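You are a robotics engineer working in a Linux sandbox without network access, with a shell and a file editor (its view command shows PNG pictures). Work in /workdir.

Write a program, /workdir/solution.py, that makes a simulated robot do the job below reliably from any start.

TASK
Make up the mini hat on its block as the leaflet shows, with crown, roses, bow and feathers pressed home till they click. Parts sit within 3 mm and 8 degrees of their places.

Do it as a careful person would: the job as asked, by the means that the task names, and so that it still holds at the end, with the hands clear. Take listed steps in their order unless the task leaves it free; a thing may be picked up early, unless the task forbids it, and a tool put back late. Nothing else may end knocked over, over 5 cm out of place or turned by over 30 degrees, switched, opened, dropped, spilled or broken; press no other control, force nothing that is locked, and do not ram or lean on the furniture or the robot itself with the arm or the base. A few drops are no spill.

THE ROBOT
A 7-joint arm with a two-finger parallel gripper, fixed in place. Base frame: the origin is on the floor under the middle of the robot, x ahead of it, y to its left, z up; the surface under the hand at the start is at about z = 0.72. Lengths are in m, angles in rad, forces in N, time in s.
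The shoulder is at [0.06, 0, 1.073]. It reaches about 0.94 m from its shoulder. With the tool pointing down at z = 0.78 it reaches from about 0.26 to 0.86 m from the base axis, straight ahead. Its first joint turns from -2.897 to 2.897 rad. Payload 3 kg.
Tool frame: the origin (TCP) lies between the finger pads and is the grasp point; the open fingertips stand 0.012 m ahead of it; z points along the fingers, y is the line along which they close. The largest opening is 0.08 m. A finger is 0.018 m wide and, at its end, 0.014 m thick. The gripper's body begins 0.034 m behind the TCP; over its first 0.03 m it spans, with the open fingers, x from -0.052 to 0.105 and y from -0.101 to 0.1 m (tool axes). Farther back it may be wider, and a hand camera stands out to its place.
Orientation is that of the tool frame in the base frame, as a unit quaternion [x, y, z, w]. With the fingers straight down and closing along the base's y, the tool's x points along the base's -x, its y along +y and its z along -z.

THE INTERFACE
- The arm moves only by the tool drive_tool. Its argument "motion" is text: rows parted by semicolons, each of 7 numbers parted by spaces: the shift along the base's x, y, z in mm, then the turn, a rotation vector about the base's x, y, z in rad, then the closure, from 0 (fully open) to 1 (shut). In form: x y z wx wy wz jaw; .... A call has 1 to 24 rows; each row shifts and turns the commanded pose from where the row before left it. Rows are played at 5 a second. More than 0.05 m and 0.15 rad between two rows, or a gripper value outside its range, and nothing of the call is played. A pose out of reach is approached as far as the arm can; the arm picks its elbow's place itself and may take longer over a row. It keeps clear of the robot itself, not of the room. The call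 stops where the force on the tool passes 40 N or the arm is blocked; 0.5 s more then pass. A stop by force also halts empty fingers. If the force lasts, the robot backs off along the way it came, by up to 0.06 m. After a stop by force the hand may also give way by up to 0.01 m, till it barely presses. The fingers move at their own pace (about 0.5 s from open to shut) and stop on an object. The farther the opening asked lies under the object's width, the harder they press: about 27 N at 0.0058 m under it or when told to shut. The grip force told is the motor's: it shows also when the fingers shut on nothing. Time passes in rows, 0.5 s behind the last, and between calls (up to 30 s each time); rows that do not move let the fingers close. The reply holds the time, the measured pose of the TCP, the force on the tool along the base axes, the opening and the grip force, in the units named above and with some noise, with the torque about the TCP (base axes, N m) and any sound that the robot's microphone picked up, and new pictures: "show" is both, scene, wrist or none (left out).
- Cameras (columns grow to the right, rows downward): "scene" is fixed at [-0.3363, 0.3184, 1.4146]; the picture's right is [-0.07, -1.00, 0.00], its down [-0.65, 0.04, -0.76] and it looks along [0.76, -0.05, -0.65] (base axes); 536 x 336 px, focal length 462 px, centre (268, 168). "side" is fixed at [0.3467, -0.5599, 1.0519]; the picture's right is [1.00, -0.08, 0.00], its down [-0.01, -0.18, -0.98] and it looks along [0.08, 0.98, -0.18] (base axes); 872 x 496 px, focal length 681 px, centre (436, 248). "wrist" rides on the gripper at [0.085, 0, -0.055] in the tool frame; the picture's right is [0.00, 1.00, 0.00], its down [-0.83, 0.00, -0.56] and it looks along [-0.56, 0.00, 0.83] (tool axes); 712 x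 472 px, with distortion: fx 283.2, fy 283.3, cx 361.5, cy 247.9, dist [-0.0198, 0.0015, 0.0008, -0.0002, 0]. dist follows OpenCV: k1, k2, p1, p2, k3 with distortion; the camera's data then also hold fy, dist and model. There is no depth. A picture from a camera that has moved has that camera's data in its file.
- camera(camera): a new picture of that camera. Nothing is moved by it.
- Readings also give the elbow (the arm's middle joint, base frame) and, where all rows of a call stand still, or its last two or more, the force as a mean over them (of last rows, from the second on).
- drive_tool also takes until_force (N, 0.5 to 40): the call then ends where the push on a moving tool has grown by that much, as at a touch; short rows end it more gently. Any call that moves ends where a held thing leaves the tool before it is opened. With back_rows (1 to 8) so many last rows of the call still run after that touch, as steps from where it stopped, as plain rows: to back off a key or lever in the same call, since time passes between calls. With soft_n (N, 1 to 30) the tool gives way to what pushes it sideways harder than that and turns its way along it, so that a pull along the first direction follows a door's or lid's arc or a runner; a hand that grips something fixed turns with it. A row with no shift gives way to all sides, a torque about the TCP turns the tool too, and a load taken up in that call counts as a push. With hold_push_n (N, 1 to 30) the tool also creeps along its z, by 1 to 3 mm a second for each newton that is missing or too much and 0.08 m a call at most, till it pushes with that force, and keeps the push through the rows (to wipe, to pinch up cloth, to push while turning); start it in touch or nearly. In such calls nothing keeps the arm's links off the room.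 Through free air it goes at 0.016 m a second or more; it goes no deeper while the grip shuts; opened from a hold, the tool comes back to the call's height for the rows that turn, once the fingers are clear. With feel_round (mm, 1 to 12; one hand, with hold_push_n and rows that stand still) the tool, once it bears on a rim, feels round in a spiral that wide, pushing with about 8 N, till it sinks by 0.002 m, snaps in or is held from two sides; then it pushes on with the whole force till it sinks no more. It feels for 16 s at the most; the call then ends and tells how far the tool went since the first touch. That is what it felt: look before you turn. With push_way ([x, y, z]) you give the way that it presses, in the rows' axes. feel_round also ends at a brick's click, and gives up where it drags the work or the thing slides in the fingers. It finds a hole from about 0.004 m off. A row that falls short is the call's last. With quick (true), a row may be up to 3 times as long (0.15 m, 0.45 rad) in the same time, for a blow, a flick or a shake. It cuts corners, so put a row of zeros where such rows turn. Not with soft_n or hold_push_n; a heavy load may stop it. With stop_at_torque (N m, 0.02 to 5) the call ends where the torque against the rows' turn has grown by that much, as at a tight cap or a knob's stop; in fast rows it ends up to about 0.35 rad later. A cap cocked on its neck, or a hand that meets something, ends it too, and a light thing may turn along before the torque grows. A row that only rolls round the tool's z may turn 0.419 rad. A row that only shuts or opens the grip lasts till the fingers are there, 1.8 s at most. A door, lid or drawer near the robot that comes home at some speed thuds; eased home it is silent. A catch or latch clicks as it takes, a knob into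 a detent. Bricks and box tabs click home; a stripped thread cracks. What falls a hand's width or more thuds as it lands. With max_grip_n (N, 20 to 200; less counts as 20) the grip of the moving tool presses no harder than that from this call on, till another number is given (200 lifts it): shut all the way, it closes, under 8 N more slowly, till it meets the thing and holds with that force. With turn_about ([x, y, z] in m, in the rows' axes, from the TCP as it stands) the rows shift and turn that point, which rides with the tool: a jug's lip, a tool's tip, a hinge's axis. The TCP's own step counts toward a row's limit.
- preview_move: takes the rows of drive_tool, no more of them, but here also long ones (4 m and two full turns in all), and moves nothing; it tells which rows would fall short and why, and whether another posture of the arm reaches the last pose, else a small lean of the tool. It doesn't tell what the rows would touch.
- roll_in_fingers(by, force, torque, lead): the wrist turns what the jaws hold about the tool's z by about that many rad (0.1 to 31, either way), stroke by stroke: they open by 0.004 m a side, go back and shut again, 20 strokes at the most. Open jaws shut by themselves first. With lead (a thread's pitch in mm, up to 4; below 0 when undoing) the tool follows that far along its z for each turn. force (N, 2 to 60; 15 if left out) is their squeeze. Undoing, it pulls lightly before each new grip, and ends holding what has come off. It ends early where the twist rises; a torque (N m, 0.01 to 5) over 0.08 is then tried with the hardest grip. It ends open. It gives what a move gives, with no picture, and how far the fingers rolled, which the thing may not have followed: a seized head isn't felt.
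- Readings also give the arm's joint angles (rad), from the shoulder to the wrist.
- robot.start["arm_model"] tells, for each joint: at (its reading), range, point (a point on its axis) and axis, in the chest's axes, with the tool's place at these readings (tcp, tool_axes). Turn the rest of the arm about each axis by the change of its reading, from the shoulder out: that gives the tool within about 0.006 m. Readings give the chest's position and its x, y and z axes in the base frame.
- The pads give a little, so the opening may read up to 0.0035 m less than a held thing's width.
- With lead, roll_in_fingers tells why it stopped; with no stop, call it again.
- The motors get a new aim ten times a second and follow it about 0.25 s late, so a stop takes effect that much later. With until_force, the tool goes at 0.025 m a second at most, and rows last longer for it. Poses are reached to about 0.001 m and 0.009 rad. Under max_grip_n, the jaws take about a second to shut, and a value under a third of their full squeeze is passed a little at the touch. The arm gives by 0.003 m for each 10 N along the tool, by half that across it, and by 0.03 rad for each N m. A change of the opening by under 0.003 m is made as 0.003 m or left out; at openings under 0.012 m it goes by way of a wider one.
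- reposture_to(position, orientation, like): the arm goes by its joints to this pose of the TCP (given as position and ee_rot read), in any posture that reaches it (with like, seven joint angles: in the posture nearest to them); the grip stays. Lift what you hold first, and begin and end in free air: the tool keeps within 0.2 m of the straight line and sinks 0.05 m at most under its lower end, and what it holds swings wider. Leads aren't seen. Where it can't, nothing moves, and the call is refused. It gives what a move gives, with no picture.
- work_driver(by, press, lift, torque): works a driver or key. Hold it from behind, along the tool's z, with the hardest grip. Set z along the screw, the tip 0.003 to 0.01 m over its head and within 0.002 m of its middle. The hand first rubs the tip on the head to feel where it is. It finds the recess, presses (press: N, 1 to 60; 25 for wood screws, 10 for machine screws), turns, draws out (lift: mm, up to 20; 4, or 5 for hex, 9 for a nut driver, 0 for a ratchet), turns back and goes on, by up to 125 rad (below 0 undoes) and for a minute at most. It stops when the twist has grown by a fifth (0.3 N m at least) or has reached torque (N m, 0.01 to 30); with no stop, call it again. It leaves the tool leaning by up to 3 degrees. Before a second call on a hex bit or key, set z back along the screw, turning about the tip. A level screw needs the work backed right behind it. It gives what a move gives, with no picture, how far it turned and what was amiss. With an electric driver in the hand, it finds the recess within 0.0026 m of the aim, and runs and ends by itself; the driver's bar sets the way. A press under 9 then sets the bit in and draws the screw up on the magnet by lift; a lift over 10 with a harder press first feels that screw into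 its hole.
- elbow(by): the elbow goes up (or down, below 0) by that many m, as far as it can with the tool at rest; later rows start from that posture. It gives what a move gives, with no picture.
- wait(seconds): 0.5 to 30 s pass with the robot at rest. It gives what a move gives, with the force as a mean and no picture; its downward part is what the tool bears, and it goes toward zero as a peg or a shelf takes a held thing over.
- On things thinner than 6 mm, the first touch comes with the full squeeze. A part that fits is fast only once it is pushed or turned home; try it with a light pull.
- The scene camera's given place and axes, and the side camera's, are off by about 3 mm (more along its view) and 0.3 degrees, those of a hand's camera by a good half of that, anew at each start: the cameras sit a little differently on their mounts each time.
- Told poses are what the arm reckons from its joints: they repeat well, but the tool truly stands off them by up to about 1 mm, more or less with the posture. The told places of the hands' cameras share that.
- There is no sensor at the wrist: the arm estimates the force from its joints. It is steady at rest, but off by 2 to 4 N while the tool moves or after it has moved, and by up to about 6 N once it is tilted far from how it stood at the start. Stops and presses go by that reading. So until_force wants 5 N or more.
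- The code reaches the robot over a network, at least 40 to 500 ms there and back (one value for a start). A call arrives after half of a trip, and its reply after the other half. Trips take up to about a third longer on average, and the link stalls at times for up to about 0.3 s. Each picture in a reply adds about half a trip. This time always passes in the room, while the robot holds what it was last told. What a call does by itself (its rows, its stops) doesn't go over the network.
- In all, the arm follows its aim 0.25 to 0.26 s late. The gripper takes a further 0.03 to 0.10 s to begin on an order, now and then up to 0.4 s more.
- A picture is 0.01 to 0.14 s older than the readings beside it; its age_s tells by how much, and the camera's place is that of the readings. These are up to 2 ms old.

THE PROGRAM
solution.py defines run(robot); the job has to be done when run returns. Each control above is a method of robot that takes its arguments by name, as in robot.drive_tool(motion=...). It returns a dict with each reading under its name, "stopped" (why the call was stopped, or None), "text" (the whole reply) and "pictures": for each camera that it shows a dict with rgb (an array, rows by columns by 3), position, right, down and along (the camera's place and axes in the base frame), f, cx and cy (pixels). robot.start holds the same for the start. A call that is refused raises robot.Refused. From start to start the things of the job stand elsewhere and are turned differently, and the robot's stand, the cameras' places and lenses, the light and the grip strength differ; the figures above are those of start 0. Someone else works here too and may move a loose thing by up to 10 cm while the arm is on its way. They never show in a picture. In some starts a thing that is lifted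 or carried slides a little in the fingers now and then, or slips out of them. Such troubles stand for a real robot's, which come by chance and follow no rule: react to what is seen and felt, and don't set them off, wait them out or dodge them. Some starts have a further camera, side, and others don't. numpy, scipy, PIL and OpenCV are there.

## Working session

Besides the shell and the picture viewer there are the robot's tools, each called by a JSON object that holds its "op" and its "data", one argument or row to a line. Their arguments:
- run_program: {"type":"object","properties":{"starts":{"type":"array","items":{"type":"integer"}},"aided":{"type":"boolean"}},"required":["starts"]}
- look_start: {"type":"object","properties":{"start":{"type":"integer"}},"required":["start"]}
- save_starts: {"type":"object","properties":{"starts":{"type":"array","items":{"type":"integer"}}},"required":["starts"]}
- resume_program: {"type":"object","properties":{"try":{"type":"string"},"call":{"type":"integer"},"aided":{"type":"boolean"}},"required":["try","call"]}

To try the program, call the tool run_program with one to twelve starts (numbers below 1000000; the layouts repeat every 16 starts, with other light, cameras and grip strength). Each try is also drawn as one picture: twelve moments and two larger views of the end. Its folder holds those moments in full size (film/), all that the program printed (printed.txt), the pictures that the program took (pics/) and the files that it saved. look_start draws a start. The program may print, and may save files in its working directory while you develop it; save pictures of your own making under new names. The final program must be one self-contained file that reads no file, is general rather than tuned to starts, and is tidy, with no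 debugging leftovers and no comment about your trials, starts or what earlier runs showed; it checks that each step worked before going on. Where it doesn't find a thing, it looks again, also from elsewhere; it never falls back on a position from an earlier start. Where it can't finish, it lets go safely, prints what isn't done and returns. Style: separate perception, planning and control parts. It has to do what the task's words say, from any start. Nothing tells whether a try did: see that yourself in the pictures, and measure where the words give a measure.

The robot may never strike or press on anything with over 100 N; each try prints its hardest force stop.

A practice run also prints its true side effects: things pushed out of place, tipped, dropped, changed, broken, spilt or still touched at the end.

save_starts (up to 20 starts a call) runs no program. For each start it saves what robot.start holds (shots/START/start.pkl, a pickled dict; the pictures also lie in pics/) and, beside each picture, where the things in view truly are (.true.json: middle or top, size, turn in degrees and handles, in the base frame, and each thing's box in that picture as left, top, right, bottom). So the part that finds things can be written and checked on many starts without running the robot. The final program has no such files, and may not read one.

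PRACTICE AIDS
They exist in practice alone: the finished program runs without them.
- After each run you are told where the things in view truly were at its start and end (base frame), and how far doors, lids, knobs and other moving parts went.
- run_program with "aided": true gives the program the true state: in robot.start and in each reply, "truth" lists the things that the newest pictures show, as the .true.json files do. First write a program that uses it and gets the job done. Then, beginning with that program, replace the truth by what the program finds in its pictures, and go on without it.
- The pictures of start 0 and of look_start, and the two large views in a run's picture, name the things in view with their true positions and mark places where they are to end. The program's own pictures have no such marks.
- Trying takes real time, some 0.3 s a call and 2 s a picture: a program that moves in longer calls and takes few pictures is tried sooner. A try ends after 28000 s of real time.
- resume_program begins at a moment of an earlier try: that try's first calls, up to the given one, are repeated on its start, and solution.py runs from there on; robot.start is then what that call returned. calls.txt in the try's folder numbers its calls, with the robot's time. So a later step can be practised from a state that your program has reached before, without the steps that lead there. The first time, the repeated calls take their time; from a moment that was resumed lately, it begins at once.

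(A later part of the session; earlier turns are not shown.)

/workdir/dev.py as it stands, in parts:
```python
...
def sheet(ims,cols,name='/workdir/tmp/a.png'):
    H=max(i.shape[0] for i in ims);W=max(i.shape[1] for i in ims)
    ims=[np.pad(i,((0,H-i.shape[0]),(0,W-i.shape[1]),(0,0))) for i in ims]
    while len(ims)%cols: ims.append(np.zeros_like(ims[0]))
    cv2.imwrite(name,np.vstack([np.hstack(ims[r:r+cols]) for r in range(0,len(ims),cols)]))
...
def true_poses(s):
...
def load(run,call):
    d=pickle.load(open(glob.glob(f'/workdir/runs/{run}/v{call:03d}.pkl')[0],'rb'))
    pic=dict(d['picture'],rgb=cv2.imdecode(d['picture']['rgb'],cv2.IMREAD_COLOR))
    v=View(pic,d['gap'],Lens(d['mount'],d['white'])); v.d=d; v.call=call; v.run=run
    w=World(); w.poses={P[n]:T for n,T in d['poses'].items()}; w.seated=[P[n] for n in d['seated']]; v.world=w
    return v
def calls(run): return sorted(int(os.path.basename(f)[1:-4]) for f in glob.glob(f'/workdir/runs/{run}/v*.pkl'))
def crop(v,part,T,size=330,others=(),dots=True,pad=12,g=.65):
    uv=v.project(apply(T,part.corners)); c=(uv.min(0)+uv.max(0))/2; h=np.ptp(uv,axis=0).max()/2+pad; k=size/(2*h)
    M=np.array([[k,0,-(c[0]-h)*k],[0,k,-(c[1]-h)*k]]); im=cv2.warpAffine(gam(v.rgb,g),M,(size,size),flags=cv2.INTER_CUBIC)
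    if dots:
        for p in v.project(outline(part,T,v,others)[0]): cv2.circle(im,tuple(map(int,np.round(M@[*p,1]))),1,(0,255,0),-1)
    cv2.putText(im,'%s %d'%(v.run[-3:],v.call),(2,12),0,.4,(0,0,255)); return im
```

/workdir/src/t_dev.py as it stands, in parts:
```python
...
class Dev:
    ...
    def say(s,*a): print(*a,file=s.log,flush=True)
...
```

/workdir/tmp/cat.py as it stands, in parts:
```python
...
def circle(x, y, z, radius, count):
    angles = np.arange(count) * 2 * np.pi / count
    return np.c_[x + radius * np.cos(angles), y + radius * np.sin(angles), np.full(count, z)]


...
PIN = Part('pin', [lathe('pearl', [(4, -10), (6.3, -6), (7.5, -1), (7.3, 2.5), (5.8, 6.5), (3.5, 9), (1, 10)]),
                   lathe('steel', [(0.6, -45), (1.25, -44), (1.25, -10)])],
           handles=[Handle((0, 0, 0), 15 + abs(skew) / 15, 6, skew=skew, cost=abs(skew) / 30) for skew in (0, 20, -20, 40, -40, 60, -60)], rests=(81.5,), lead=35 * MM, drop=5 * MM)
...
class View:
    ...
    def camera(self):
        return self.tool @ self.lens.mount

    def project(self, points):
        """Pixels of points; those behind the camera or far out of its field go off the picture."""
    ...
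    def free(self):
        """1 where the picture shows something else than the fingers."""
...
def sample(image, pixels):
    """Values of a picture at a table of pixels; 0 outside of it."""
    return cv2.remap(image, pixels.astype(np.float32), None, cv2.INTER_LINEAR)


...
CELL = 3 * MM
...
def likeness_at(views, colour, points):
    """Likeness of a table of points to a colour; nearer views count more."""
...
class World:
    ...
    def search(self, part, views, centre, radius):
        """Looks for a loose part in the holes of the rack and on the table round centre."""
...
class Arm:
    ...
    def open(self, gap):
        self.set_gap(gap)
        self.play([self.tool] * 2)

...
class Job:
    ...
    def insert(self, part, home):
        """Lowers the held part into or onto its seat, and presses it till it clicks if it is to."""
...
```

```bash
cd /workdir && awk '/^> mount pin/{f=1} f' runs/024_start7/log.txt | cut -c1-210 | head -110
```

```text
> mount pink rose
  plan pink rose cost 0.5 h[ 0.  0. 11.] grip [0. 0. 6.] at [549.1 226.2 781.2 y42 l0] to [359.3 350.3 779.4 y47 l0] (0.6s)
> take pink rose
   #165 324s [549.4 225.4 830.9 y42 l0] F [0.2, 1.4, 0.3] g41.3 q-0.05    {'stops so far': '1, the hardest at 40 N'}
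   #166 325s [548.9 225.9 831.0 y42 l0] F [0.1, 1.2, 0.3] g41.3 q-0.05  {'show': 'wrist'}  {'stops so far': '1, the hardest at 40 N'}
  confirm pink rose True [548.5 225.8 764.3 y-23.6 t0.0] m0.59(s0.63 c0.89 n56) err(-1.5 0.8 0.3) true y-24 t0 (0.1s)
   #167 326s [548.0 225.4 821.7 y42 l0] F [0.5, 1.2, 0.6] g41.3 q-0.06    {'stops so far': '1, the hardest at 40 N'}
   #168 330s [548.9 226.2 781.4 y42 l0] F [0.9, 1.8, 0.4] g41.3 q-0.06  {'until_force': 7}  {'stops so far': '1, the hardest at 40 N'}
   #169 332s [548.8 226.3 781.6 y42 l0] F [1.2, 1.6, 0.3] g25.9 q-0.06    {'stops so far': '1, the hardest at 40 N'}
   #170 333s [548.8 226.6 811.5 y42 l0] F [0.6, 2.0, -0.5] g25.9 q-0.07    {'stops so far': '1, the hardest at 40 N'}
   #171 334s [548.9 226.5 811.3 y42 l0] F [0.5, 2.0, -0.4] g25.9 q-0.07  {'show': 'wrist'}  {'stops so far': '1, the hardest at 40 N'}
  held pink rose m0.63(s0.78 c0.67 n65) d[-0.1  0.  -0.1] r[ 0.  -0.1  0. ]; m0.70(s0.82 c0.73 n60) d[-0.8  0.   0.5] r[ 0.  -1.2 -0.3]; err(-1.0 1.0 0.5) true y-24 t0
> line_up pink rose
   #172 336s [548.6 226.3 831.2 y42 l0] F [-0.1, 1.1, 0.3] g25.9 q-0.07    {'stops so far': '1, the hardest at 40 N'}
   #173 338s [359.2 351.0 831.5 y47 l0] F [0.6, 2.3, -0.3] g25.9 q0.13    {'stops so far': '1, the hardest at 40 N'}
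   #174 340s [359.5 351.2 804.4 y47 l0] F [0.6, 1.6, 1.2] g25.9 q0.12    {'stops so far': '1, the hardest at 40 N'}
   #175 341s [359.5 351.1 804.6 y47 l0] F [0.6, 1.5, 1.1] g25.9 q0.12  {'show': 'wrist'}  {'stops so far': '1, the hardest at 40 N'}
  held pink rose m0.59(s0.67 c0.76 n65) d[ 0.2 -0.1 -0. ] r[ 0.1 -0.2  0. ]; m0.66(s0.74 c0.78 n61) d[-0.4 -0.1  0.4] r[ 0.1 -1.5 -0.1]; err(-0.5 0.7 0.7) true y6 t0
  confirm brim True [375.5 399.5 748.1 y6.6 t0.0] m0.56(s0.67 c0.70 n259) err(-0.4 0.5 0.3) true y6 t0 (0.1s)
> insert pink rose
   #176 343s [358.9 350.4 794.3 y48 l0] F [-0.3, 1.6, 0.5] g25.9 q0.10  {'until_force': 5}  {'stops so far': '1, the hardest at 40 N'}
   #177 346s [359.1 350.4 781.8 y47 l1] F [0.4, 1.3, -0.2] g25.9 q0.11  {'until_force': 5}  {'stops so far': '1, the hardest at 40 N'}
  find_hole [ 0.2 -0.4 -0. ] (0.0s)
   #178 347s [359.0 350.3 779.3 y47 l0] F [1.1, 0.9, 0.9] g25.9 q0.09  {'until_force': 7}  {'heard': 'snap', 'stops so far': '1, the hardest at 40 N'}
> release
   #179 349s [359.0 350.7 778.3 y47 l0] F [0.4, 1.6, 0.3] g32.9 q0.09    {'stops so far': '1, the hardest at 40 N'}
   #180 350s [359.0 350.8 828.9 y47 l0] F [-0.1, 1.6, -0.2] g32.9 q0.13    {'stops so far': '1, the hardest at 40 N'}
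   #181 352s [358.9 351.1 828.6 y47 l0] F [-0.2, 1.4, -0.1] g32.9 q0.13  {'show': 'wrist'}  {'stops so far': '1, the hardest at 40 N'}
  confirm_seated pink rose True [359.0 349.5 763.2 y6.6 t0.0] off [-0.  -0.6  0.8] m0.57(s0.59 c0.95 n57) err(-0.9 0.5 1.2) true y6 t0 (0.1s)
> mount yellow rose
  plan yellow rose cost 0.5 h[ 0.  0. 11.] grip [0. 0. 6.] at [524.9 171.7 781.2 y91 l0] to [402.7 355.1 779.4 y96 l0] (0.7s)
> take yellow rose
   #183 354s [358.9 350.6 830.9 y47 l0] F [0.2, 1.4, -0.4] g32.9 q0.14    {'stops so far': '1, the hardest at 40 N'}
   #184 356s [524.9 171.9 831.6 y91 l0] F [0.9, 1.4, -0.3] g41.0 q0.02    {'stops so far': '1, the hardest at 40 N'}
   #185 358s [524.9 171.9 831.8 y91 l0] F [1.2, 1.2, -0.5] g41.0 q0.02  {'show': 'wrist'}  {'stops so far': '1, the hardest at 40 N'}
  confirm yellow rose True [524.9 170.7 764.2 y-23.6 t0.0] m0.48(s0.49 c0.94 n56) err(-0.1 0.7 0.2) true y-24 t0 (0.1s)
   #186 359s [525.3 171.1 821.1 y91 l0] F [0.5, 1.2, 0.5] g41.0 q0.02    {'stops so far': '1, the hardest at 40 N'}
   #187 362s [524.7 170.7 780.7 y91 l0] F [-0.4, 1.3, 0.3] g41.0 q0.02  {'until_force': 7}  {'stops so far': '1, the hardest at 40 N'}
   #188 364s [524.7 170.8 780.9 y91 l0] F [-0.3, 1.4, 0.2] g25.4 q0.02    {'stops so far': '1, the hardest at 40 N'}
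   #189 366s [523.9 171.0 810.6 y91 l0] F [0.8, 1.8, -1.3] g25.4 q0.03    {'stops so far': '1, the hardest at 40 N'}
   #190 367s [524.2 171.1 810.6 y91 l0] F [0.7, 1.8, -1.4] g25.4 q0.03  {'show': 'wrist'}  {'stops so far': '1, the hardest at 40 N'}
  held yellow rose m0.75(s0.84 c0.78 n62) d[-0.1 -0.1 -0.1] r[-0.1 -0.   0. ]; m0.76(s0.86 c0.78 n62) d[-0.3 -0.1  0. ] r[-0.2 -0.7  0.1]; err(-0.2 1.1 0.5) true y-24 t0
> line_up yellow rose
   #191 368s [524.7 170.8 830.7 y91 l0] F [-1.0, 0.2, -1.9] g25.4 q0.03    {'stops so far': '1, the hardest at 40 N'}
   #192 371s [402.9 354.9 831.6 y95 l0] F [0.7, 1.8, -0.3] g25.4 q0.20    {'stops so far': '1, the hardest at 40 N'}
   #193 372s [402.5 354.5 802.9 y95 l0] F [0.2, 1.2, 0.5] g25.4 q0.18    {'stops so far': '1, the hardest at 40 N'}
   #194 373s [402.6 354.3 803.2 y96 l0] F [0.2, 1.2, 0.4] g25.4 q0.18  {'show': 'wrist'}  {'stops so far': '1, the hardest at 40 N'}
  held yellow rose m0.67(s0.73 c0.85 n61) d[ 0.3 -0.1 -0.2] r[ 0.  -0.3  0. ]; m0.74(s0.80 c0.87 n61) d[ 0.8 -0.1 -0.7] r[ 0.7 -1.2  0. ]; err(-0.4 0.4 -0.1) true y6 t0
  confirm brim True [375.3 399.5 748.1 y6.3 t0.0] m0.58(s0.69 c0.70 n243) err(-0.6 0.5 0.3) true y6 t0 (0.1s)
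> insert yellow rose
   #195 376s [402.5 355.4 792.9 y95 l1] F [0.5, 0.6, 1.0] g25.4 q0.16  {'until_force': 5}  {'stops so far': '1, the hardest at 40 N'}
   #196 378s [402.1 355.2 781.2 y95 l1] F [1.3, 1.2, 0.5] g25.4 q0.15  {'until_force': 5}  {'stops so far': '1, the hardest at 40 N'}
  find_hole [ 0.   0.1 -0. ] (0.0s)
   #197 380s [402.7 354.7 778.4 y95 l0] F [1.3, -1.3, 3.6] g25.4 q0.15  {'until_force': 7}  {'heard': 'snap', 'stops so far': '1, the hardest at 40 N'}
> release
   #198 382s [402.7 354.6 778.4 y95 l0] F [0.6, 1.7, 0.3] g33.4 q0.15    {'stops so far': '1, the hardest at 40 N'}
   #199 383s [401.6 354.9 827.2 y95 l0] F [1.1, 0.5, 0.0] g33.4 q0.21    {'stops so far': '1, the hardest at 40 N'}
   #200 384s [401.7 355.0 827.3 y95 l0] F [1.1, 0.5, -0.1] g33.4 q0.21  {'show': 'wrist'}  {'stops so far': '1, the hardest at 40 N'}
  confirm_seated yellow rose True [402.9 355.6 762.9 y6.3 t0.0] off [0.6 0.6 0.6] m0.51(s0.52 c0.95 n57) err(-0.0 1.6 0.9) true y6 t0 (0.1s)
> mount bow
  plan bow cost 0.7 h[0. 0. 9.] grip [0. 0. 8.] at [604.0 202.1 781.2 y-45 l0] to [426.7 391.6 779.4 y-41 l0] (0.2s)
> take bow
   #202 387s [401.9 355.3 831.3 y95 l0] F [1.0, 0.4, 0.1] g33.4 q0.22    {'stops so far': '1, the hardest at 40 N'}
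   #203 392s [603.7 201.4 831.3 y-45 l0] F [0.3, 1.0, 0.4] g26.4 q-0.36    {'stops so far': '1, the hardest at 40 N'}
   #204 393s [603.6 201.4 831.5 y-44 l0] F [0.2, 0.9, 0.4] g26.4 q-0.36  {'show': 'wrist'}  {'stops so far': '1, the hardest at 40 N'}
  confirm bow True [603.1 202.0 764.3 y-24.0 t0.0] m0.71(s0.75 c0.91 n59) err(-0.9 1.0 0.1) true y-24 t0 (0.1s)
   #205 394s [603.6 201.6 821.6 y-44 l0] F [-0.4, 0.4, 0.5] g26.4 q-0.34    {'stops so far': '1, the hardest at 40 N'}
   #206 398s [603.5 202.4 781.4 y-45 l0] F [0.4, 0.3, 1.0] g26.4 q-0.30  {'until_force': 7}  {'stops so far': '1, the hardest at 40 N'}
   #207 399s [603.4 202.3 781.4 y-45 l0] F [0.6, 0.2, 1.0] g11.1 q-0.30    {'stops so far': '1, the hardest at 40 N'}
   #208 401s [603.1 202.7 811.1 y-44 l0] F [1.2, 0.7, 0.7] g11.1 q-0.33    {'stops so far': '1, the hardest at 40 N'}
   #209 402s [603.2 202.8 811.0 y-45 l0] F [1.3, 0.7, 0.8] g11.1 q-0.33  {'show': 'wrist'}  {'stops so far': '1, the hardest at 40 N'}
  held bow m0.50(s0.54 c0.87 n29) d[-0.1 -0.1 -0.1] r[ 0.  -0.  -0.1]; m0.71(s0.78 c0.83 n29) d[ 0.1 -0.  -0.6] r[-0.1 -1.8 -0.2]; err(-1.2 1.6 0.3) true y-24 t0
> line_up bow
   #210 404s [602.7 202.3 830.7 y-45 l0] F [-0.3, 0.8, -0.2] g11.1 q-0.35    {'stops so far': '1, the hardest at 40 N'}
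   #211 407s [428.1 391.0 831.0 y-41 l2] F [1.1, 0.2, 0.1] g11.1 q-0.19    {'stops so far': '1, the hardest at 40 N'}
   #212 409s [427.2 391.5 804.1 y-41 l2] F [1.3, 0.0, 0.3] g11.1 q-0.17    {'stops so far': '1, the hardest at 40 N'}
   #213 411s [427.2 391.4 804.2 y-41 l2] F [1.3, -0.1, 0.4] g11.1 q-0.17  {'show': 'wrist'}  {'stops so far': '1, the hardest at 40 N'}
  held bow m0.74(s0.83 c0.79 n29) d[-0.1 -0.2  0.1] r[ 0.   0.1 -0.2]; m0.82(s0.87 c0.89 n38) d[-1.  -0.5  0.7] r[-0.1 -0.7  1.3]; err(-0.7 0.1 -0.6) true y6 t2
  confirm brim True [375.8 400.1 748.3 y6.8 t0.0] m0.52(s0.65 c0.64 n205) err(-0.2 1.1 0.5) true y6 t0 (0.2s)
> insert bow
   #214 413s [426.4 393.7 794.2 y-39 l2] F [0.2, 0.6, -0.1] g11.1 q-0.15  {'until_force': 5}  {'stops so far': '1, the hardest at 40 N'}
   #215 415s [426.7 392.9 787.0 y-39 l3] F [0.7, -0.6, 0.4] g11.1 q-0.14  {'until_force': 5} UF {'stops so far': '1, the hardest at 40 N'}
   #216 416s [427.0 392.9 794.8 y-39 l3] F [0.1, -0.7, 0.2] g11.1 q-0.14    {'stops so far': '1, the hardest at 40 N'}
   #217 418s [427.6 393.5 790.5 y-39 l2] F [0.1, 0.5, 0.0] g11.1 q-0.15  {'until_force': 5}  {'stops so far': '1, the hardest at 40 N'}
   #218 420s [427.9 394.2 788.0 y-39 l3] F [1.0, 0.4, 1.3] g11.1 q-0.14  {'until_force': 5} UF {'stops so far': '1, the hardest at 40 N'}
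   #219 421s [427.8 394.0 795.7 y-39 l3] F [1.1, 0.7, -0.9] g11.1 q-0.14    {'stops so far': '1, the hardest at 40 N'}
   #220 423s [425.8 392.8 792.0 y-39 l2] F [1.5, 0.6, -0.8] g11.1 q-0.14  {'until_force': 5}  {'stops so far': '1, the hardest at 40 N'}
   #221 425s [426.1 393.2 787.5 y-39 l2] F [1.0, 0.3, 0.0] g11.1 q-0.14  {'until_force': 5} UF {'stops so far': '1, the hardest at 40 N'}
   #222 426s [425.5 393.4 794.9 y-39 l2] F [0.6, -0.6, -0.3] g11.1 q-0.15    {'stops so far': '1, the hardest at 40 N'}
   #223 428s [428.2 392.6 791.7 y-39 l2] F [-0.8, -0.6, 0.2] g11.1 q-0.14  {'until_force': 5}  {'stops so far': '1, the hardest at 40 N'}
   #224 430s [428.1 393.0 787.1 y-40 l3] F [0.5, 0.2, 1.2] g11.1 q-0.13  {'until_force': 5} UF {'stops so far': '1, the hardest at 40 N'}
   #225 431s [427.9 392.6 794.8 y-40 l3] F [0.3, 0.8, -0.1] g11.1 q-0.14    {'stops so far': '1, the hardest at 40 N'}
   #226 432s [425.3 393.1 791.0 y-39 l2] F [0.4, 1.2, -0.4] g11.1 q-0.13  {'until_force': 5}  {'stops so far': '1, the hardest at 40 N'}
   #227 434s [424.3 393.0 787.9 y-39 l2] F [0.4, 1.3, 0.0] g11.1 q-0.14  {'until_force': 5} UF {'stops so far': '1, the hardest at 40 N'}
   #228 435s [424.1 392.9 795.8 y-39 l2] F [0.9, 1.5, 0.4] g11.1 q-0.14    {'stops so far': '1, the hardest at 40 N'}
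   #229 437s [426.5 394.0 792.3 y-39 l3] F [0.5, 0.7, -0.4] g11.1 q-0.13  {'until_force': 5}  {'stops so far': '1, the hardest at 40 N'}
   #230 439s [426.2 394.8 788.1 y-39 l2] F [0.1, 0.0, 0.9] g11.1 q-0.14  {'until_force': 5} UF {'stops so far': '1, the hardest at 40 N'}
   #231 440s [425.9 394.6 795.5 y-39 l2] F [-1.3, 0.9, 0.2] g11.1 q-0.14    {'stops so far': '1, the hardest at 40 N'}
   #232 442s [426.4 392.2 792.5 y-39 l2] F [-0.5, 2.1, 0.4] g11.1 q-0.14  {'until_force': 5}  {'stops so far': '1, the hardest at 40 N'}
   #233 444s [426.7 391.4 782.0 y-39 l3] F [0.0, 1.0, 1.3] g11.1 q-0.13  {'until_force': 5}  {'stops so far': '1, the hardest at 40 N'}
  find_hole [-0.1 -1.8 -0. ] (0.1s)
   #234 446s [426.6 390.9 779.2 y-39 l2] F [2.0, 0.9, 1.4] g11.1 q-0.13  {'until_force': 7}  {'heard': 'snap', 'stops so far': '1, the hardest at 40 N'}
> release
   #235 447s [426.6 390.9 779.1 y-39 l2] F [0.2, 1.2, 1.1] g18.1 q-0.13    {'stops so far': '1, the hardest at 40 N'}
   #236 449s [425.8 390.7 829.1 y-39 l2] F [-0.6, 1.2, 0.3] g18.1 q-0.15    {'stops so far': '1, the hardest at 40 N'}
   #237 450s [426.1 390.8 829.0 y-39 l2] F [-0.6, 1.2, 0.4] g18.1 q-0.15  {'show': 'wrist'}  {'stops so far': '1, the hardest at 40 N'}
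  confirm_seated bow True [427.3 391.4 761.8 y6.6 t0.0] off [ 0.1 -1.3 -0.9] m0.63(s0.66 c0.92 n47) err(-0.7 1.4 -0.4) true y8 t0 (0.1s)
> mount left feather
  plan left feather cost 0.3 h[ 3.  0. 52.] grip [0. 0. 0.] at [600.2 335.2 816.2 y124 l0] to [332.9 425.1 814.6 y129 l0] (0.0s)
> take left feather
```

```bash
cd /workdir && cat > sh.py <<'E'
import sys,re,glob
# sh.py run "start marker" n [nth] [a]: compact log; moves without events are hidden unless a is given
L=open(glob.glob(f'/workdir/runs/{sys.argv[1]}')[0]+'/log.txt').read().split('\n')
k=int(sys.argv[4]) if len(sys.argv)>4 else 0
i=[j for j,l in enumerate(L) if l.strip().startswith(sys.argv[2])][k]; n=0
for l in L[i:]:
    l=re.sub(r",? ?'stops so far': '[^']*'",'',l).replace('{}','').replace("{'show': 'wrist'}",'V').replace("'until_force': ",'uf'); l=re.sub(r' +',' ',l).rstrip()
    if l.startswith(' #'):
        if len(sys.argv)<6 and not re.search("UF|STOP|heard|feel|short",l): 
            if ' V' in l: print('  ',l.split(' F ')[0])
            continue
        l=re.sub(r' q\S+','',l)
    print(l[:200]); n+=1
    if n>=int(sys.argv[3]): break
E
python sh.py 024_start7 "> stage band" 14 0 a; echo; python sh.py 024_start7 "> mount pin" 62 1
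```

```text
> stage band
 plan band cost 5.5 h[0. 0. 7.] grip [ 5. -0. 8.] at [388.2 747.1 736.0 y-36 l18] to [169.6 521.0 736.0 y42 l18] (0.2s)
> take band
 #105 210s [387.5 747.2 833.1 y-36 l18] F [1.2, 1.4, 2.3] g72.4
 #106 212s [388.6 746.9 786.0 y-36 l18] F [-0.6, 1.4, 1.1] g72.4
 #107 213s [388.8 746.7 785.7 y-36 l18] F [-0.2, 1.1, 0.8] g72.4 V
 confirm band True [385.4 745.1 720.0 y0.0 t0.0] m0.80(s0.80 c1.00 n259) err(-1.6 1.1 0.7) true y-93 t0 (0.1s)
 #108 214s [387.0 746.3 776.6 y-37 l18] F [-0.2, 0.8, -0.1] g72.4
 #109 218s [386.3 745.8 734.7 y-36 l18] F [0.7, 1.1, 0.2] g72.4 {uf7} STOP stopped in row 12: the force on the tool passed its limit at 40 N (the readings are from after the stop); the commanded pose 
 #110 220s [386.3 745.9 734.7 y-36 l18] F [0.8, 1.2, 0.2] g56.7
 #111 221s [386.2 745.0 764.3 y-36 l18] F [-0.4, 0.5, 1.7] g56.7
 #112 223s [386.1 745.3 764.6 y-36 l18] F [-0.2, 0.2, 1.5] g56.7 V
 held band m0.64(s0.71 c0.81 n192) d[-0.5 0.1 0.2] r[-0. 0.5 0.1]; m0.66(s0.73 c0.83 n189) d[-0.8 0.1 0.5] r[0. 0.5 0.5]; err(-0.5 1.2 -0.6) true y-93 t0
> set_down

> mount pin
> find pin
> withdraw
    #309 589s [523.9 212.3 912.7 y-0 l0]
    #312 594s [594.3 171.0 912.4 y77 l0]
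    #315 601s [539.3 291.1 912.2 y-77 l0]
 search pin [377.4 306.1 727.7 y-155.2 t81.5] m0.32 (7.3s)
    #319 621s [332.5 344.5 919.6 y-0 l0]
    #322 625s [413.9 339.6 919.6 y78 l0]
    #325 632s [309.4 421.5 920.1 y-77 l0]
 search pin [422.5 300.7 727.7 y22.1 t81.5] m0.62 (2.6s)
 plan None (0.3s)
> stage pin
 plan pin cost 9.0 h[0. 0. 0.] grip [ 4. -0. 8.] at [426.3 298.0 735.7 y-78 l3] to [247.1 566.9 735.7 y47 l3] (1.7s)
> take pin
    #329 659s [425.9 298.2 784.9 y-78 l2]
 confirm pin True [421.9 300.9 727.8 y23.3 t81.5] m0.55(s0.61 c0.83 n87) err(-0.9 1.0 0.1) true y115 t82 (0.1s)
!! pin: the fingers missed it
> release
> find pin
    #338 676s [352.9 248.9 895.3 y-0 l0]
    #341 680s [429.6 227.2 895.5 y79 l0]
    #344 687s [346.3 328.1 895.7 y-79 l0]
 search pin [410.9 310.6 727.7 y-45.6 t81.5] m0.79 (2.9s)
> mount pin
 plan pin cost 4.8 h[0. 0. 0.] grip [-5. 0. 8.] at [412.6 308.9 736.6 y-87 l44] to [379.0 391.5 816.5 y60 l37] (0.6s)
> take pin
    #348 698s [412.2 308.9 786.1 y-87 l44]
 confirm pin True [410.3 310.5 727.7 y-46.6 t81.5] m0.48(s0.57 c0.70 n44) err(-0.6 1.0 0.1) true y45 t82 (0.1s)
 #350 702s [413.0 308.8 756.0 y-88 l45] F [0.9, -0.4, 2.0] g28.9 {uf7} UF
!! pin: the fingers met something on the way down
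> mount pin
 plan None (0.4s)
> stage pin
 plan pin cost 7.3 h[0. 0. 0.] grip [-5. -0. 8.] at [413.9 306.6 735.3 y92 l5] to [201.2 524.9 735.3 y135 l5] (0.7s)
> take pin
    #355 729s [413.6 306.2 785.3 y92 l6]
 confirm pin True [410.6 310.7 727.7 y-45.7 t81.5] m0.73(s0.77 c0.88 n49) err(-0.5 1.1 0.1) true y45 t82 (0.1s)
    #360 738s [413.6 306.9 766.2 y93 l6]
 held pin m0.58(s0.72 c0.64 n33) d[ 0.6 -0.1 0.3] r[0. 2.4 0.8]; m0.58(s0.72 c0.66 n33) d[ 0.4 -0. 0.5] r[-0. 2.7 -0.7]; err(-2.1 2.1 6.3) true y51 t60
> set_down
> release
    #367 753s [199.9 523.6 785.6 y135 l8]
 confirm pin True [196.2 522.3 728.5 y30.6 t81.8] m0.66(s0.78 c0.72 n54) err(-0.7 0.5 0.9) true y122 t82 (0.1s)
 plan pin cost 4.3 h[0. 0. 0.] grip [-5. 0. 8.] at [198.3 523.5 737.3 y-45 l45] to [379.0 391.5 816.5 y60 l37] (0.5s)
> take pin
    #370 761s [197.9 524.3 788.9 y-44 l45]
 confirm pin True [195.3 522.0 728.5 y29.8 t81.8] m0.52(s0.54 c0.90 n78) err(-1.8 0.4 0.9) true y122 t82 (0.1s)
    #375 771s [197.3 523.2 766.8 y-46 l45]
 held pin m0.68(s0.73 c0.87 n89) d[-0.9 -0.5 -0.3] r[ 0. 1.3 -0.5]; m0.71(s0.76 c0.89 n89) d[-1.5 -0.4 -0.1] r[ 0.2 1.9 -0.4]; err(-0.5 0.3 0.9) true y122 t82
> line_up pin
    #379 779s [378.3 391.5 867.1 y59 l38]
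 held pin m0.50(s0.71 c0.48 n87) d[0.4 0.2 0.2] r[-0. -0.2 0.3]; m0.49(s0.70 c0.48 n89) d[0. 0.2 0.7] r[-0.1 -0.2 0.3]; err(-0.6 -0.1 0.2) true y-144 t1
 confirm crown False [375.5 398.7 751.7 y20.7 t0.0] m0.20(s0.29 c0.47 n78) err(2.5 -28.3 -20.3) true y-27 t27 (0.1s)
> set_down
> release
> find crown
    #389 800s [333.0 345.4 945.0 y-0 l0]
    #392 804s [412.5 339.3 945.4 y77 l0]
    #395 811s [310.1 421.4 945.2 y-77 l0]
 search crown [0.0 0.0 0.0 y0.0 t0.0] m0.00 (0.2s)
    #399 818s [525.5 211.1 912.8 y0 l0]
    #402 823s [593.0 171.5 913.0 y76 l0]
    #405 830s [539.4 291.1 912.1 y-77 l0]
 search crown [0.0 0.0 0.0 y0.0 t0.0] m0.00 (0.2s)
> withdraw
    #411 842s [333.2 344.4 919.8 y-0 l0]
    #414 847s [413.1 340.2 919.7 y78 l0]
    #417 853s [310.2 421.9 919.8 y-78 l0]
 search crown [0.0 0.0 0.0 y0.0 t0.0] m0.00 (0.2s)
> survey
    #421 860s [465.6 195.0 1060.3 y-0 l0]
> withdraw
    #426 866s [411.8 281.2 1060.4 y-0 l0]
    #429 869s [339.4 352.5 1059.7 y-0 l0]
    #432 873s [252.8 406.2 1059.7 y0 l0]
    #435 876s [156.1 439.7 1060.1 y-0 l0]
> withdraw
    #440 882s [55.3 450.4 1060.3 y0 l0]
    #443 886s [-45.7 437.1 1060.0 y-0 l0]
> withdraw
    #448 892s [-61.4 506.0 1060.1 y0 l28]
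    #451 895s [53.9 520.1 1060.4 y-0 l28]
    #454 899s [171.9 507.6 1060.0 y0 l28]
    #457 902s [282.6 470.3 1059.9 y-0 l28]
    #460 906s [383.1 407.1 1059.6 y0 l28]
    #463 909s [466.1 324.6 1059.5 y-0 l28]
> withdraw
    #468 915s [528.5 224.5 1059.8 y0 l28]
 search rack [589.6 240.3 720.0 y156.2 t0.0] m0.87 (2.9s)
    #472 934s [527.1 211.1 911.8 y-0 l0]
    #475 938s [595.0 169.5 912.2 y77 l0]
    #478 945s [539.6 291.6 912.0 y-77 l0]
    #483 957s [589.0 240.2 932.3 y180 l0]
 confirm rack True [588.1 241.3 720.2 y156.3 t0.0] m0.74(s0.77 c0.92 n337) err(-0.9 1.3 0.2) true y-24 t0 (0.3s)
 search pin [196.4 521.9 727.7 y28.0 t81.5] m0.62 (5.9s)
!! pin: the hat has been moved
> mount pin
 plan None (0.3s)
> stage pin
 plan None (0.0s)
> find pin
    #487 990s [165.6 445.4 895.3 y0 l0]
    #490 995s [240.0 474.8 894.9 y78 l0]
    #493 1002s [110.7 505.7 894.9 y-78 l0]
 search pin [195.3 522.1 727.7 y27.6 t81.5] m0.62 (2.3s)
!! pin: the hand has no way to take it
> mount pin
> withdraw
```

```bash
cd /workdir && for s in 5 7 9 10 11 12 14 15; do echo "== $s"; awk '/^> mount|^> stage/{exit} /search pin/' runs/024_start$s/log.txt; done; echo; grep -h "confirm_seated.*False" runs/024_start{5,10}/log.txt; python sh.py 024_start10 "> line_up brim" 14;  python sh.py 024_start5 "> line_up band" 16; python sh.py 024_start5 "> line_up pin" 18
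```

```text
== 5
  search pink rose [398.0 509.6 763.9 y21.9 t0.0] m0.67 (1.2s)
  search pin [-92.1 184.2 727.7 y179.6 t81.5] m0.30 (2.3s)
== 7
  search pink rose [549.1 226.2 764.2 y-23.6 t0.0] m0.63 (1.3s)
  search pin [9.1 72.4 727.7 y106.1 t81.5] m0.42 (4.7s)
== 9
  search pink rose [317.4 579.2 764.1 y13.1 t0.0] m0.62 (1.1s)
  search pin [353.3 787.9 727.7 y-27.2 t81.5] m0.65 (20.7s)
== 10
  search pink rose [364.4 328.9 764.2 y-46.2 t0.0] m0.63 (1.1s)
  search pin [400.3 537.8 727.7 y121.7 t81.5] m0.66 (6.3s)
== 11
  search pink rose [568.4 203.0 764.2 y-36.6 t0.0] m0.64 (1.1s)
  search pin [697.3 364.7 727.7 y171.6 t81.5] m0.68 (2.2s)
== 12
  search pink rose [460.3 243.1 764.0 y-107.7 t0.0] m0.61 (1.2s)
  search pin [88.7 -19.0 727.7 y-74.3 t81.5] m0.35 (4.0s)
== 14
  search pink rose [0.0 0.0 0.0 y0.0 t0.0] m0.00 (0.0s)
  search pin [580.4 82.1 727.7 y-45.8 t81.5] m0.47 (2.0s)
  search pin [634.6 310.0 727.7 y4.9 t81.5] m0.42 (2.1s)
== 15
  search pink rose [468.6 248.6 764.2 y-58.9 t0.0] m0.60 (1.4s)
  search pin [529.9 443.6 727.7 y147.2 t81.5] m0.67 (5.3s)

  confirm_seated band False [193.6 451.5 754.7 y-1.6 t0.0] off [-1.4 -0.4  2.3] m0.36(s0.57 c0.40 n138) err(1.6 -1.5 2.3) true y103 t0 (0.1s)
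  confirm_seated pin False [193.9 450.8 808.3 y29.3 t0.0] off [ 0.1 -0.2 -5.2] m0.36(s0.76 c0.22 n38) err(-1.1 -1.1 0.8) true y132 t0 (0.1s)
  confirm_seated brim False [229.1 362.1 745.8 y19.7 t0.0] off [ 0.1 -0.4 -2.2] m0.28(s0.35 c0.64 n425) err(2.1 4.1 -2.0) true y18 t0 (0.1s)
> line_up brim
    #72 116s [226.7 400.4 812.6 y28 l0]
 held brim m0.56(s0.66 c0.72 n498) d[ 0.1 -0. -0.1] r[ 0. 0.1 -0. ]; m0.56(s0.66 c0.72 n498) d[ 0.2 -0. -0.1] r[ 0. 0.1 -0. ]; err(-0.1 -0.2 0.6) true y20 t0
 confirm block True [228.9 362.5 720.0 y0.0 t0.0] m0.85(s0.87 c0.95 n40) err(-0.1 -0.5 -0.0) true y42 t0 (0.1s)
> insert brim
 #74 120s [229.3 363.6 787.7 y30 l1] F [0.8, 0.4, 1.6] g42.6 {uf7} UF
 #75 139s [227.2 358.0 765.6 y30 l1] F [1.0, 12.5, 4.7] g42.6 {'hold_push_n': 15, 'feel_round': 4, 'push_way': [0, 0, -1]} {'the tool went since the first touch': [-0.002, -0.0054, -0.0005]}
> release
    #79 145s [226.7 358.2 816.3 y30 l1]
 confirm_seated brim False [229.1 362.1 745.8 y19.7 t0.0] off [ 0.1 -0.4 -2.2] m0.28(s0.35 c0.64 n425) err(2.1 4.1 -2.0) true y18 t0 (0.1s)
!! brim: it does not sit in its place
> mount brim
 plan brim cost 0.8 h[ 0. 0. 11.] grip [0. 0. 8.] at [227.3 357.5 766.1 y30 l1] to [228.9 362.5 767.0 y30 l0] (0.7s)
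> take brim
    #82 149s [227.9 358.1 816.3 y30 l1]
 confirm brim True [227.2 358.6 747.3 y18.5 t0.9] m0.61(s0.68 c0.81 n442) err(0.3 0.5 -0.5) true y18 t0 (0.2s)
    #87 158s [227.3 357.8 796.8 y29 l1]
 held brim m0.50(s0.58 c0.74 n496) d[-0. -0.1 -0.3] r[0.2 0.3 0.3]; m0.57(s0.67 c0.72 n497) d[ 0.5 -0. -0.7] r[0.1 0.8 0. ]; err(0.2 -0.0 -0.4) true y18 t0
> line_up band
    #141 301s [196.6 451.0 827.4 y45 l0]
 held band m0.62(s0.72 c0.75 n244) d[-0. 0. -0.] r[ 0.1 -0.1 -0.1]; m0.63(s0.72 c0.76 n241) d[-0.1 0. 0. ] r[ 0.1 -0.1 0.4]; err(0.0 0.0 -0.4) true y103 t1
 confirm brim True [195.0 451.9 748.4 y-61.6 t0.0] m0.57(s0.66 c0.75 n307) err(0.0 -1.1 0.6) true y-62 t0 (0.1s)
> insert band
 #143 306s [194.9 450.1 784.0 y45 l0] F [0.3, 0.6, -0.4] g57.0 {uf7} UF
 #144 316s [192.6 451.9 765.7 y44 l0] F [0.4, -1.2, 1.0] g57.0 {'hold_push_n': 15, 'feel_round': 4, 'push_way': [0, 0, -1]} STOP stopped in row 3: it sank and bears again, or is held from two sides; t
> release
    #147 320s [192.3 452.1 816.1 y44 l0]
 confirm_seated band False [193.6 451.5 754.7 y-1.6 t0.0] off [-1.4 -0.4 2.3] m0.36(s0.57 c0.40 n138) err(1.6 -1.5 2.3) true y103 t0 (0.1s)
!! band: it does not sit in its place
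> mount band
 plan band cost 2.1 h[0. 0. 7.] grip [0. 0. 8.] at [191.9 453.3 766.2 y44 l0] to [195.0 451.9 767.4 y45 l0] (10.5s)
> take band
    #152 338s [191.9 453.8 816.1 y43 l0]
 confirm band True [192.2 453.1 751.2 y-2.5 t0.1] m0.56(s0.76 c0.55 n80) err(0.2 0.1 -1.1) true y103 t0 (0.1s)
    #157 347s [192.2 453.5 796.2 y43 l0]
 held band m0.52(s0.71 c0.55 n247) d[-0.5 -0. -0.2] r[ 0. -0.1 0. ]; m0.53(s0.71 c0.56 n247) d[-0.5 -0. -0.2] r[ 0. -0.1 1.2]; err(-0.1 -0.6 -0.8) true y103 t0
> line_up band
    #161 352s [195.8 451.4 828.3 y45 l1]
 held band m0.62(s0.71 c0.75 n246) d[ 0. -0. -0.] r[0. 0. 0.]; m0.62(s0.71 c0.75 n244) d[ 0.1 -0. -0.1] r[ 0.1 0.1 -0.7]; err(-0.6 0.2 -0.7) true y104 t0
> line_up pink rose
    #199 419s [142.0 446.7 805.7 y-50 l1]
 held pink rose m0.78(s0.80 c0.93 n59) d[ 0.1 -0.2 -0. ] r[ 0.1 -0.2 -0. ]; m0.79(s0.81 c0.95 n59) d[-0.1 -0.1 0.2] r[ 0.6 -0.6 0.1]; err(-0.4 -0.8 0.3) true y-61 t1
 confirm brim True [193.8 451.4 748.3 y-59.9 t0.0] m0.67(s0.75 c0.80 n255) err(-0.2 -0.6 0.5) true y-60 t0 (0.1s)
> insert pink rose
 find_hole [-0. -0.1 -0. ] (0.0s)
 #203 426s [141.6 446.7 779.5 y-49 l1] F [0.7, -1.4, 4.2] g26.2 {uf8} UF {'heard': 'snap'}
> release
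    #206 430s [141.3 446.0 829.1 y-50 l2]
 confirm_seated pink rose True [142.1 446.1 762.3 y-59.9 t0.0] off [ 0.2 -0.7 -0.4] m0.63(s0.64 c0.97 n56) err(0.2 -1.0 0.3) true y-60 t0 (0.1s)
> mount yellow rose
 plan yellow rose cost 0.5 h[ 0. 0. 11.] grip [0. 0. 6.] at [420.3 454.8 780.9 y105 l0] to [164.0 408.7 779.6 y-1 l0] (0.4s)
> take yellow rose
    #211 439s [420.7 454.7 831.3 y105 l0]
 confirm yellow rose True [420.0 455.5 763.9 y21.9 t0.0] m0.52(s0.52 c0.98 n55) err(0.1 0.5 -0.1) true y22 t0 (0.1s)
    #216 448s [420.4 455.6 811.9 y106 l0]
 held yellow rose m0.61(s0.68 c0.81 n59) d[-0.7 -0.3 -0.3] r[-0. 0.1 0. ]; m0.77(s0.86 c0.80 n58) d[ 0.2 -0. -1.2] r[-2.3 0.1 0.2]; err(-0.2 -0.7 -0.1) true y21 t3
> line_up yellow rose
    #220 455s [164.1 408.8 804.6 y-1 l3]
 held yellow rose m0.75(s0.78 c0.90 n60) d[ 0.2 0.1 -0.1] r[-0. -0.2 0. ]; m0.78(s0.83 c0.88 n60) d[ 1. -0. -0.8] r[-0.1 -0.2 0.1]; err(-0.7 -0.9 -0.1) true y-60 t0
 confirm brim True [193.8 451.1 748.4 y-60.1 t0.0] m0.64(s0.73 c0.78 n246) err(-0.2 -0.9 0.6) true y-60 t0 (0.1s)
> insert yellow rose
 find_hole [-0.1 0. -0. ] (0.0s)
```

```bash
cd /workdir && cat src/t_dev.py; cat > src/t_stuck.py <<'E'
def run(robot):
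    d=Dev(robot); T=d.tool
    def go(shift,gap,n=2,rot=0,**k):
        t0=d.last['t']; row='%f %f %f 0 0 %f %f'%(*(np.array(shift)/n),rot/n,1-gap/80)
        r=d.last=robot.drive_tool(motion=';'.join([row]*n),**k)
        tr=[(np.round(np.array(t['centre'])*1000),round(t['tilt']),round(t['yaw'])) for t in r.get('truth') or [] if 'crown' in t['name'] or 'hat block' in t['name']] if k.get('show') else ''
        d.say('SHOW',shift,gap,'dt %.1f'%(r['t']-t0),np.round(np.array(r['position'])*1000,1),r['ft_force'],r['ft_torque'],r['finger_gap'],r['stopped'],tr)
    go([0,0,0],57); go([0,0,8],57,show='wrist'); go([0,0,-8],57); go([0,0,0],0); go([0,0,0],57);  go([0,0,8],57,show='wrist'); go([0,0,-8],57)
    go([0,0,0],80); go([0,0,8],80,show='wrist'); go([0,0,-8],80)
E
cat src/[0-6]*.py src/t_dev.py src/t_stuck.py > solution.py
```

```text
import pickle
class Dev:
    def __init__(s, robot):
        s.r=robot; s.last=robot.start; s.aim=s.tool; s.jaw=0.0 if robot.start['finger_gap']>.078 else (1.0 if robot.start['finger_force']>5 else 1-robot.start['finger_gap']/.08); s.log=open('log.txt','w'); s.S=[]
    @property
    def tool(s): return pose(s.last['position'],Rotation.from_quat(s.last['ee_rot']).as_matrix())
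    def say(s,*a): print(*a,file=s.log,flush=True)
    def rows(s,poses,tag='',**k):
        out=[];a=s.aim
        for p in poses:
            out.append(' '.join('%.5f'%v for v in [*(p[:3,3]-a[:3,3])*1000,*rotvec(p[:3,:3]@a[:3,:3].T),s.jaw])); a=p
        s.aim=a
        while out:
            s.last=s.r.drive_tool(motion=';'.join(out[:24]),**k); out=out[24:]
            if s.last['stopped']: break
        if s.last['stopped'] or 'hold_push_n' in k or 'soft_n' in k: s.aim=s.tool
        r=s.last
        ex={k:v for k,v in r.items() if not k.startswith(('joints allow','stopped in','mean')) and k not in('t','position','ee_rot','ft_force','ft_torque','finger_gap','finger_force','joint angles','elbow','chest position','chest axes','stopped','text','pictures','truth')}
        s.say(tag,'t',r['t'],'p',r['position'],'F',r['ft_force'],'T',r['ft_torque'],'gap',r['finger_gap'],r['finger_force'],'q',r['joint angles'],(r['stopped'] or '')[:150].replace('the force on the tool changed by as much as was asked; the commanded pose now lies on the row\'s line, as far along as the tool got','UF'),ex or '')
        return r
    def go(s,T,step=.045,tag='',hold=0,**k): return s.rows(glide(s.aim,T,step)+[T]*hold,tag,**k)
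    def by(s,d,step=.045,tag='',**k): return s.go(shifted(s.aim,np.array(d,float)),step,tag,**k)
    def grip(s,w,tag='grip',**k): s.jaw=float(np.clip(1-w/.08,0,1)); return s.rows([s.aim]*2,tag,**k)
    def pic(s,name,truth=False):
        r=s.r.camera(camera='wrist'); s.S.append((name,r['pictures']['wrist'],s.last['position'],s.last['ee_rot'],s.last['finger_gap'],r.get('truth')))
        pickle.dump(s.S,open('close.pkl','wb'))
    def truth(s,*names):
        T=s.r.camera(camera='scene').get('truth',[])+s.r.camera(camera='wrist').get('truth',[])
        T=list({(t['name'],tuple(t['centre'])):t for t in T}.values())
        for t in T:
            if any(n in t['name'] for n in names): s.say('   truth',t['name'],t['centre'],t['yaw'],t['tilt'])
        return T
    def over(s,T,z=.9,tag='over'):
        s.by([0,0,max(0,z-s.aim[2,3])],tag='up'); U=T.copy(); U[2,3]=z; s.go(U,tag=tag)
```

{"op": "resume_program", "data": {
  "try": "024_start15",
  "call": 100,
  "aided": true
}}

```text
start 15: the program ran to its end; ended at 174 s after 10 calls; force stops 0; side effects: none; picture: runs/025_start15/film.png
truly, at the start (base frame, m): hat block middle [0.39, 0.35, 0.749], turned 140.0 degrees; straw hat brim middle [0.201, 0.482, 0.729], turned -122.0 degrees; hat band middle [0.22, 0.705, 0.726], turned -167.0 degrees; pearl hatpin middle [0.545, 0.435, 0.725], turned -122.0 degrees; straw hat crown middle [0.337, 0.591, 0.743], turned -47.0 degrees; hat feather middle [0.575, 0.305, 0.799], turned -59.0 degrees; hat rose middle [0.448, 0.167, 0.769], turned -59.0 degrees; hat rose middle [0.469, 0.249, 0.769], turned -59.0 degrees; hat rose middle [0.417, 0.218, 0.769], turned -59.0 degrees; hat bow middle [0.5, 0.198, 0.768], turned -59.0 degrees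; hat feather middle [0.606, 0.253, 0.799], turned -59.0 degrees; trimmings block middle [0.51, 0.239, 0.742], turned -59.0 degrees
truly, at the end (base frame, m): hat block middle [0.389, 0.351, 0.749], turned 140.0 degrees; straw hat brim middle [0.39, 0.351, 0.757], turned -89.0 degrees; hat band middle [0.22, 0.705, 0.726], turned -167.0 degrees; pearl hatpin middle [0.545, 0.435, 0.725], turned -122.0 degrees; straw hat crown middle [0.39, 0.351, 0.775], turned -61.0 degrees; hat feather middle [0.575, 0.305, 0.799], turned -59.0 degrees; hat rose middle [0.448, 0.167, 0.769], turned -59.0 degrees; hat rose middle [0.469, 0.249, 0.769], turned -59.0 degrees; hat rose middle [0.417, 0.218, 0.769], turned -59.0 degrees; hat bow middle [0.5, 0.198, 0.768], turned -59.0 degrees; hat feather middle [0.606, 0.253, 0.799], turned -59.0 degrees; trimmings block middle [0.51, 0.239, 0.742], turned -59.0 degrees; mini hat leaflet middle [0.6, 0.589, 0.853], turned -43.0 degrees
```

```bash
cd /workdir; cut -c1-260 runs/025_start15/log.txt; sed -n 98,101p runs/024_start15/calls.txt; ls runs/024_start15 | grep -v pkl
```

```text
SHOW [0, 0, 0] 57 dt 1.2 [391.1 350.4 783.4] [2.7, -0.4, 1.4] [0.02, 0.21, 0.03] 0.0566 None 
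SHOW [0, 0, 8] 57 dt 1.0 [389.8 349.9 790.3] [1.4, 0.5, -1.0] [-0.04, 0.04, 0.03] 0.057 None [(array([389., 350., 749.]), 0, 140), (array([387., 350., 785.]), 5, -61)]
SHOW [0, 0, -8] 57 dt 1.1 [390.6 350.1 784.2] [2.5, 0.7, 2.1] [-0.11, 0.12, 0.11] 0.0566 None 
SHOW [0, 0, 0] 0 dt 1.6 [389.4 350.2 783.2] [-0.2, -0.3, 0.7] [0.06, 0.06, 0.03] 0.0505 None 
SHOW [0, 0, 0] 57 dt 1.0 [391.2 350.1 783.5] [2.3, -0.9, 1.3] [0.08, 0.06, 0.1] 0.057 None 
SHOW [0, 0, 8] 57 dt 1.0 [390.2 349.7 790.4] [-0.2, 0.0, -0.3] [0.13, -0.05, 0.02] 0.0574 None [(array([389., 351., 749.]), 0, 140), (array([387., 350., 785.]), 4, -61)]
SHOW [0, 0, -8] 57 dt 1.0 [390.2 350.2 784.5] [1.4, 0.7, 3.3] [0.11, 0.08, -0.09] 0.057 None 
SHOW [0, 0, 0] 80 dt 1.3 [389.6 350.4 782.8] [-1.5, -0.9, 1.2] [0.17, -0.07, 0.01] 0.0798 None 
SHOW [0, 0, 8] 80 dt 1.0 [389.7 350.  791.2] [0.4, -0.9, 0.2] [0.17, 0.07, 0.09] 0.0798 None [(array([389., 351., 749.]), 0, 140), (array([390., 351., 775.]), 0, -61)]
SHOW [0, 0, -8] 80 dt 1.0 [389.8 350.3 782.8] [0.9, 0.8, 1.4] [0.01, 0.14, 0.08] 0.0798 None 
98 158.0 s drive_tool
99 159.1 s drive_tool
100 162.4 s drive_tool
101 169.3 s drive_tool
calls.txt
film
film.png
log.txt
pics
printed.txt
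solution.py
```

```bash
cd /workdir && cat >> dev.py <<'E'
RUNS={6:'020_start6',0:'021_start0',1:'021_start1',3:'021_start3',**{s:f'024_start{s}' for s in (2,4,5,7,8,9,10,11,12,13,14,15)}}
def survey_views(run):
    vs=[]
    for c in calls(run)[:18]:
        vs.append(load(run,c))
    return vs
E
cat > tmp/s1.py <<'E'
import sys; sys.path.insert(0,'.')
from dev import *
ims=[]
for s in map(int,sys.argv[1].split(',')):
    vs=survey_views(RUNS[s]); TP=true_poses(s); T=TP['pin']; head=T[:3,3]
    ticks=np.arange(-.6,.6,CELL); c=np.array([.4,.4]); pts=np.stack(np.meshgrid(c[0]+ticks,c[1]+ticks,.7275),-1)[:,:,0]
    L=likeness_at(vs,'pearl',pts); im=cv2.cvtColor((L*255).astype(np.uint8),cv2.COLOR_GRAY2BGR)
    cv2.circle(im,tuple(((head[:2]-c+.6)/CELL).round().astype(int)),10,(0,0,255),1); cv2.putText(im,str(s),(4,14),0,.5,(0,255,0))
    ims.append(im[::1])
    best=sorted(vs,key=lambda v:np.linalg.norm(v.camera[:3,3]-head)+(sample(v.free(),v.project(head[None])[None])[0,0]<.5))[:4]
    cs=[crop(v,PIN,T,200,dots=False,pad=25) for v in best]; ims.append(np.vstack([np.hstack(cs[:2]),np.hstack(cs[2:])]))
sheet(ims,4)
E
python tmp/s1.py 5,7,12,13,14,2
```

```text
(no output)
```

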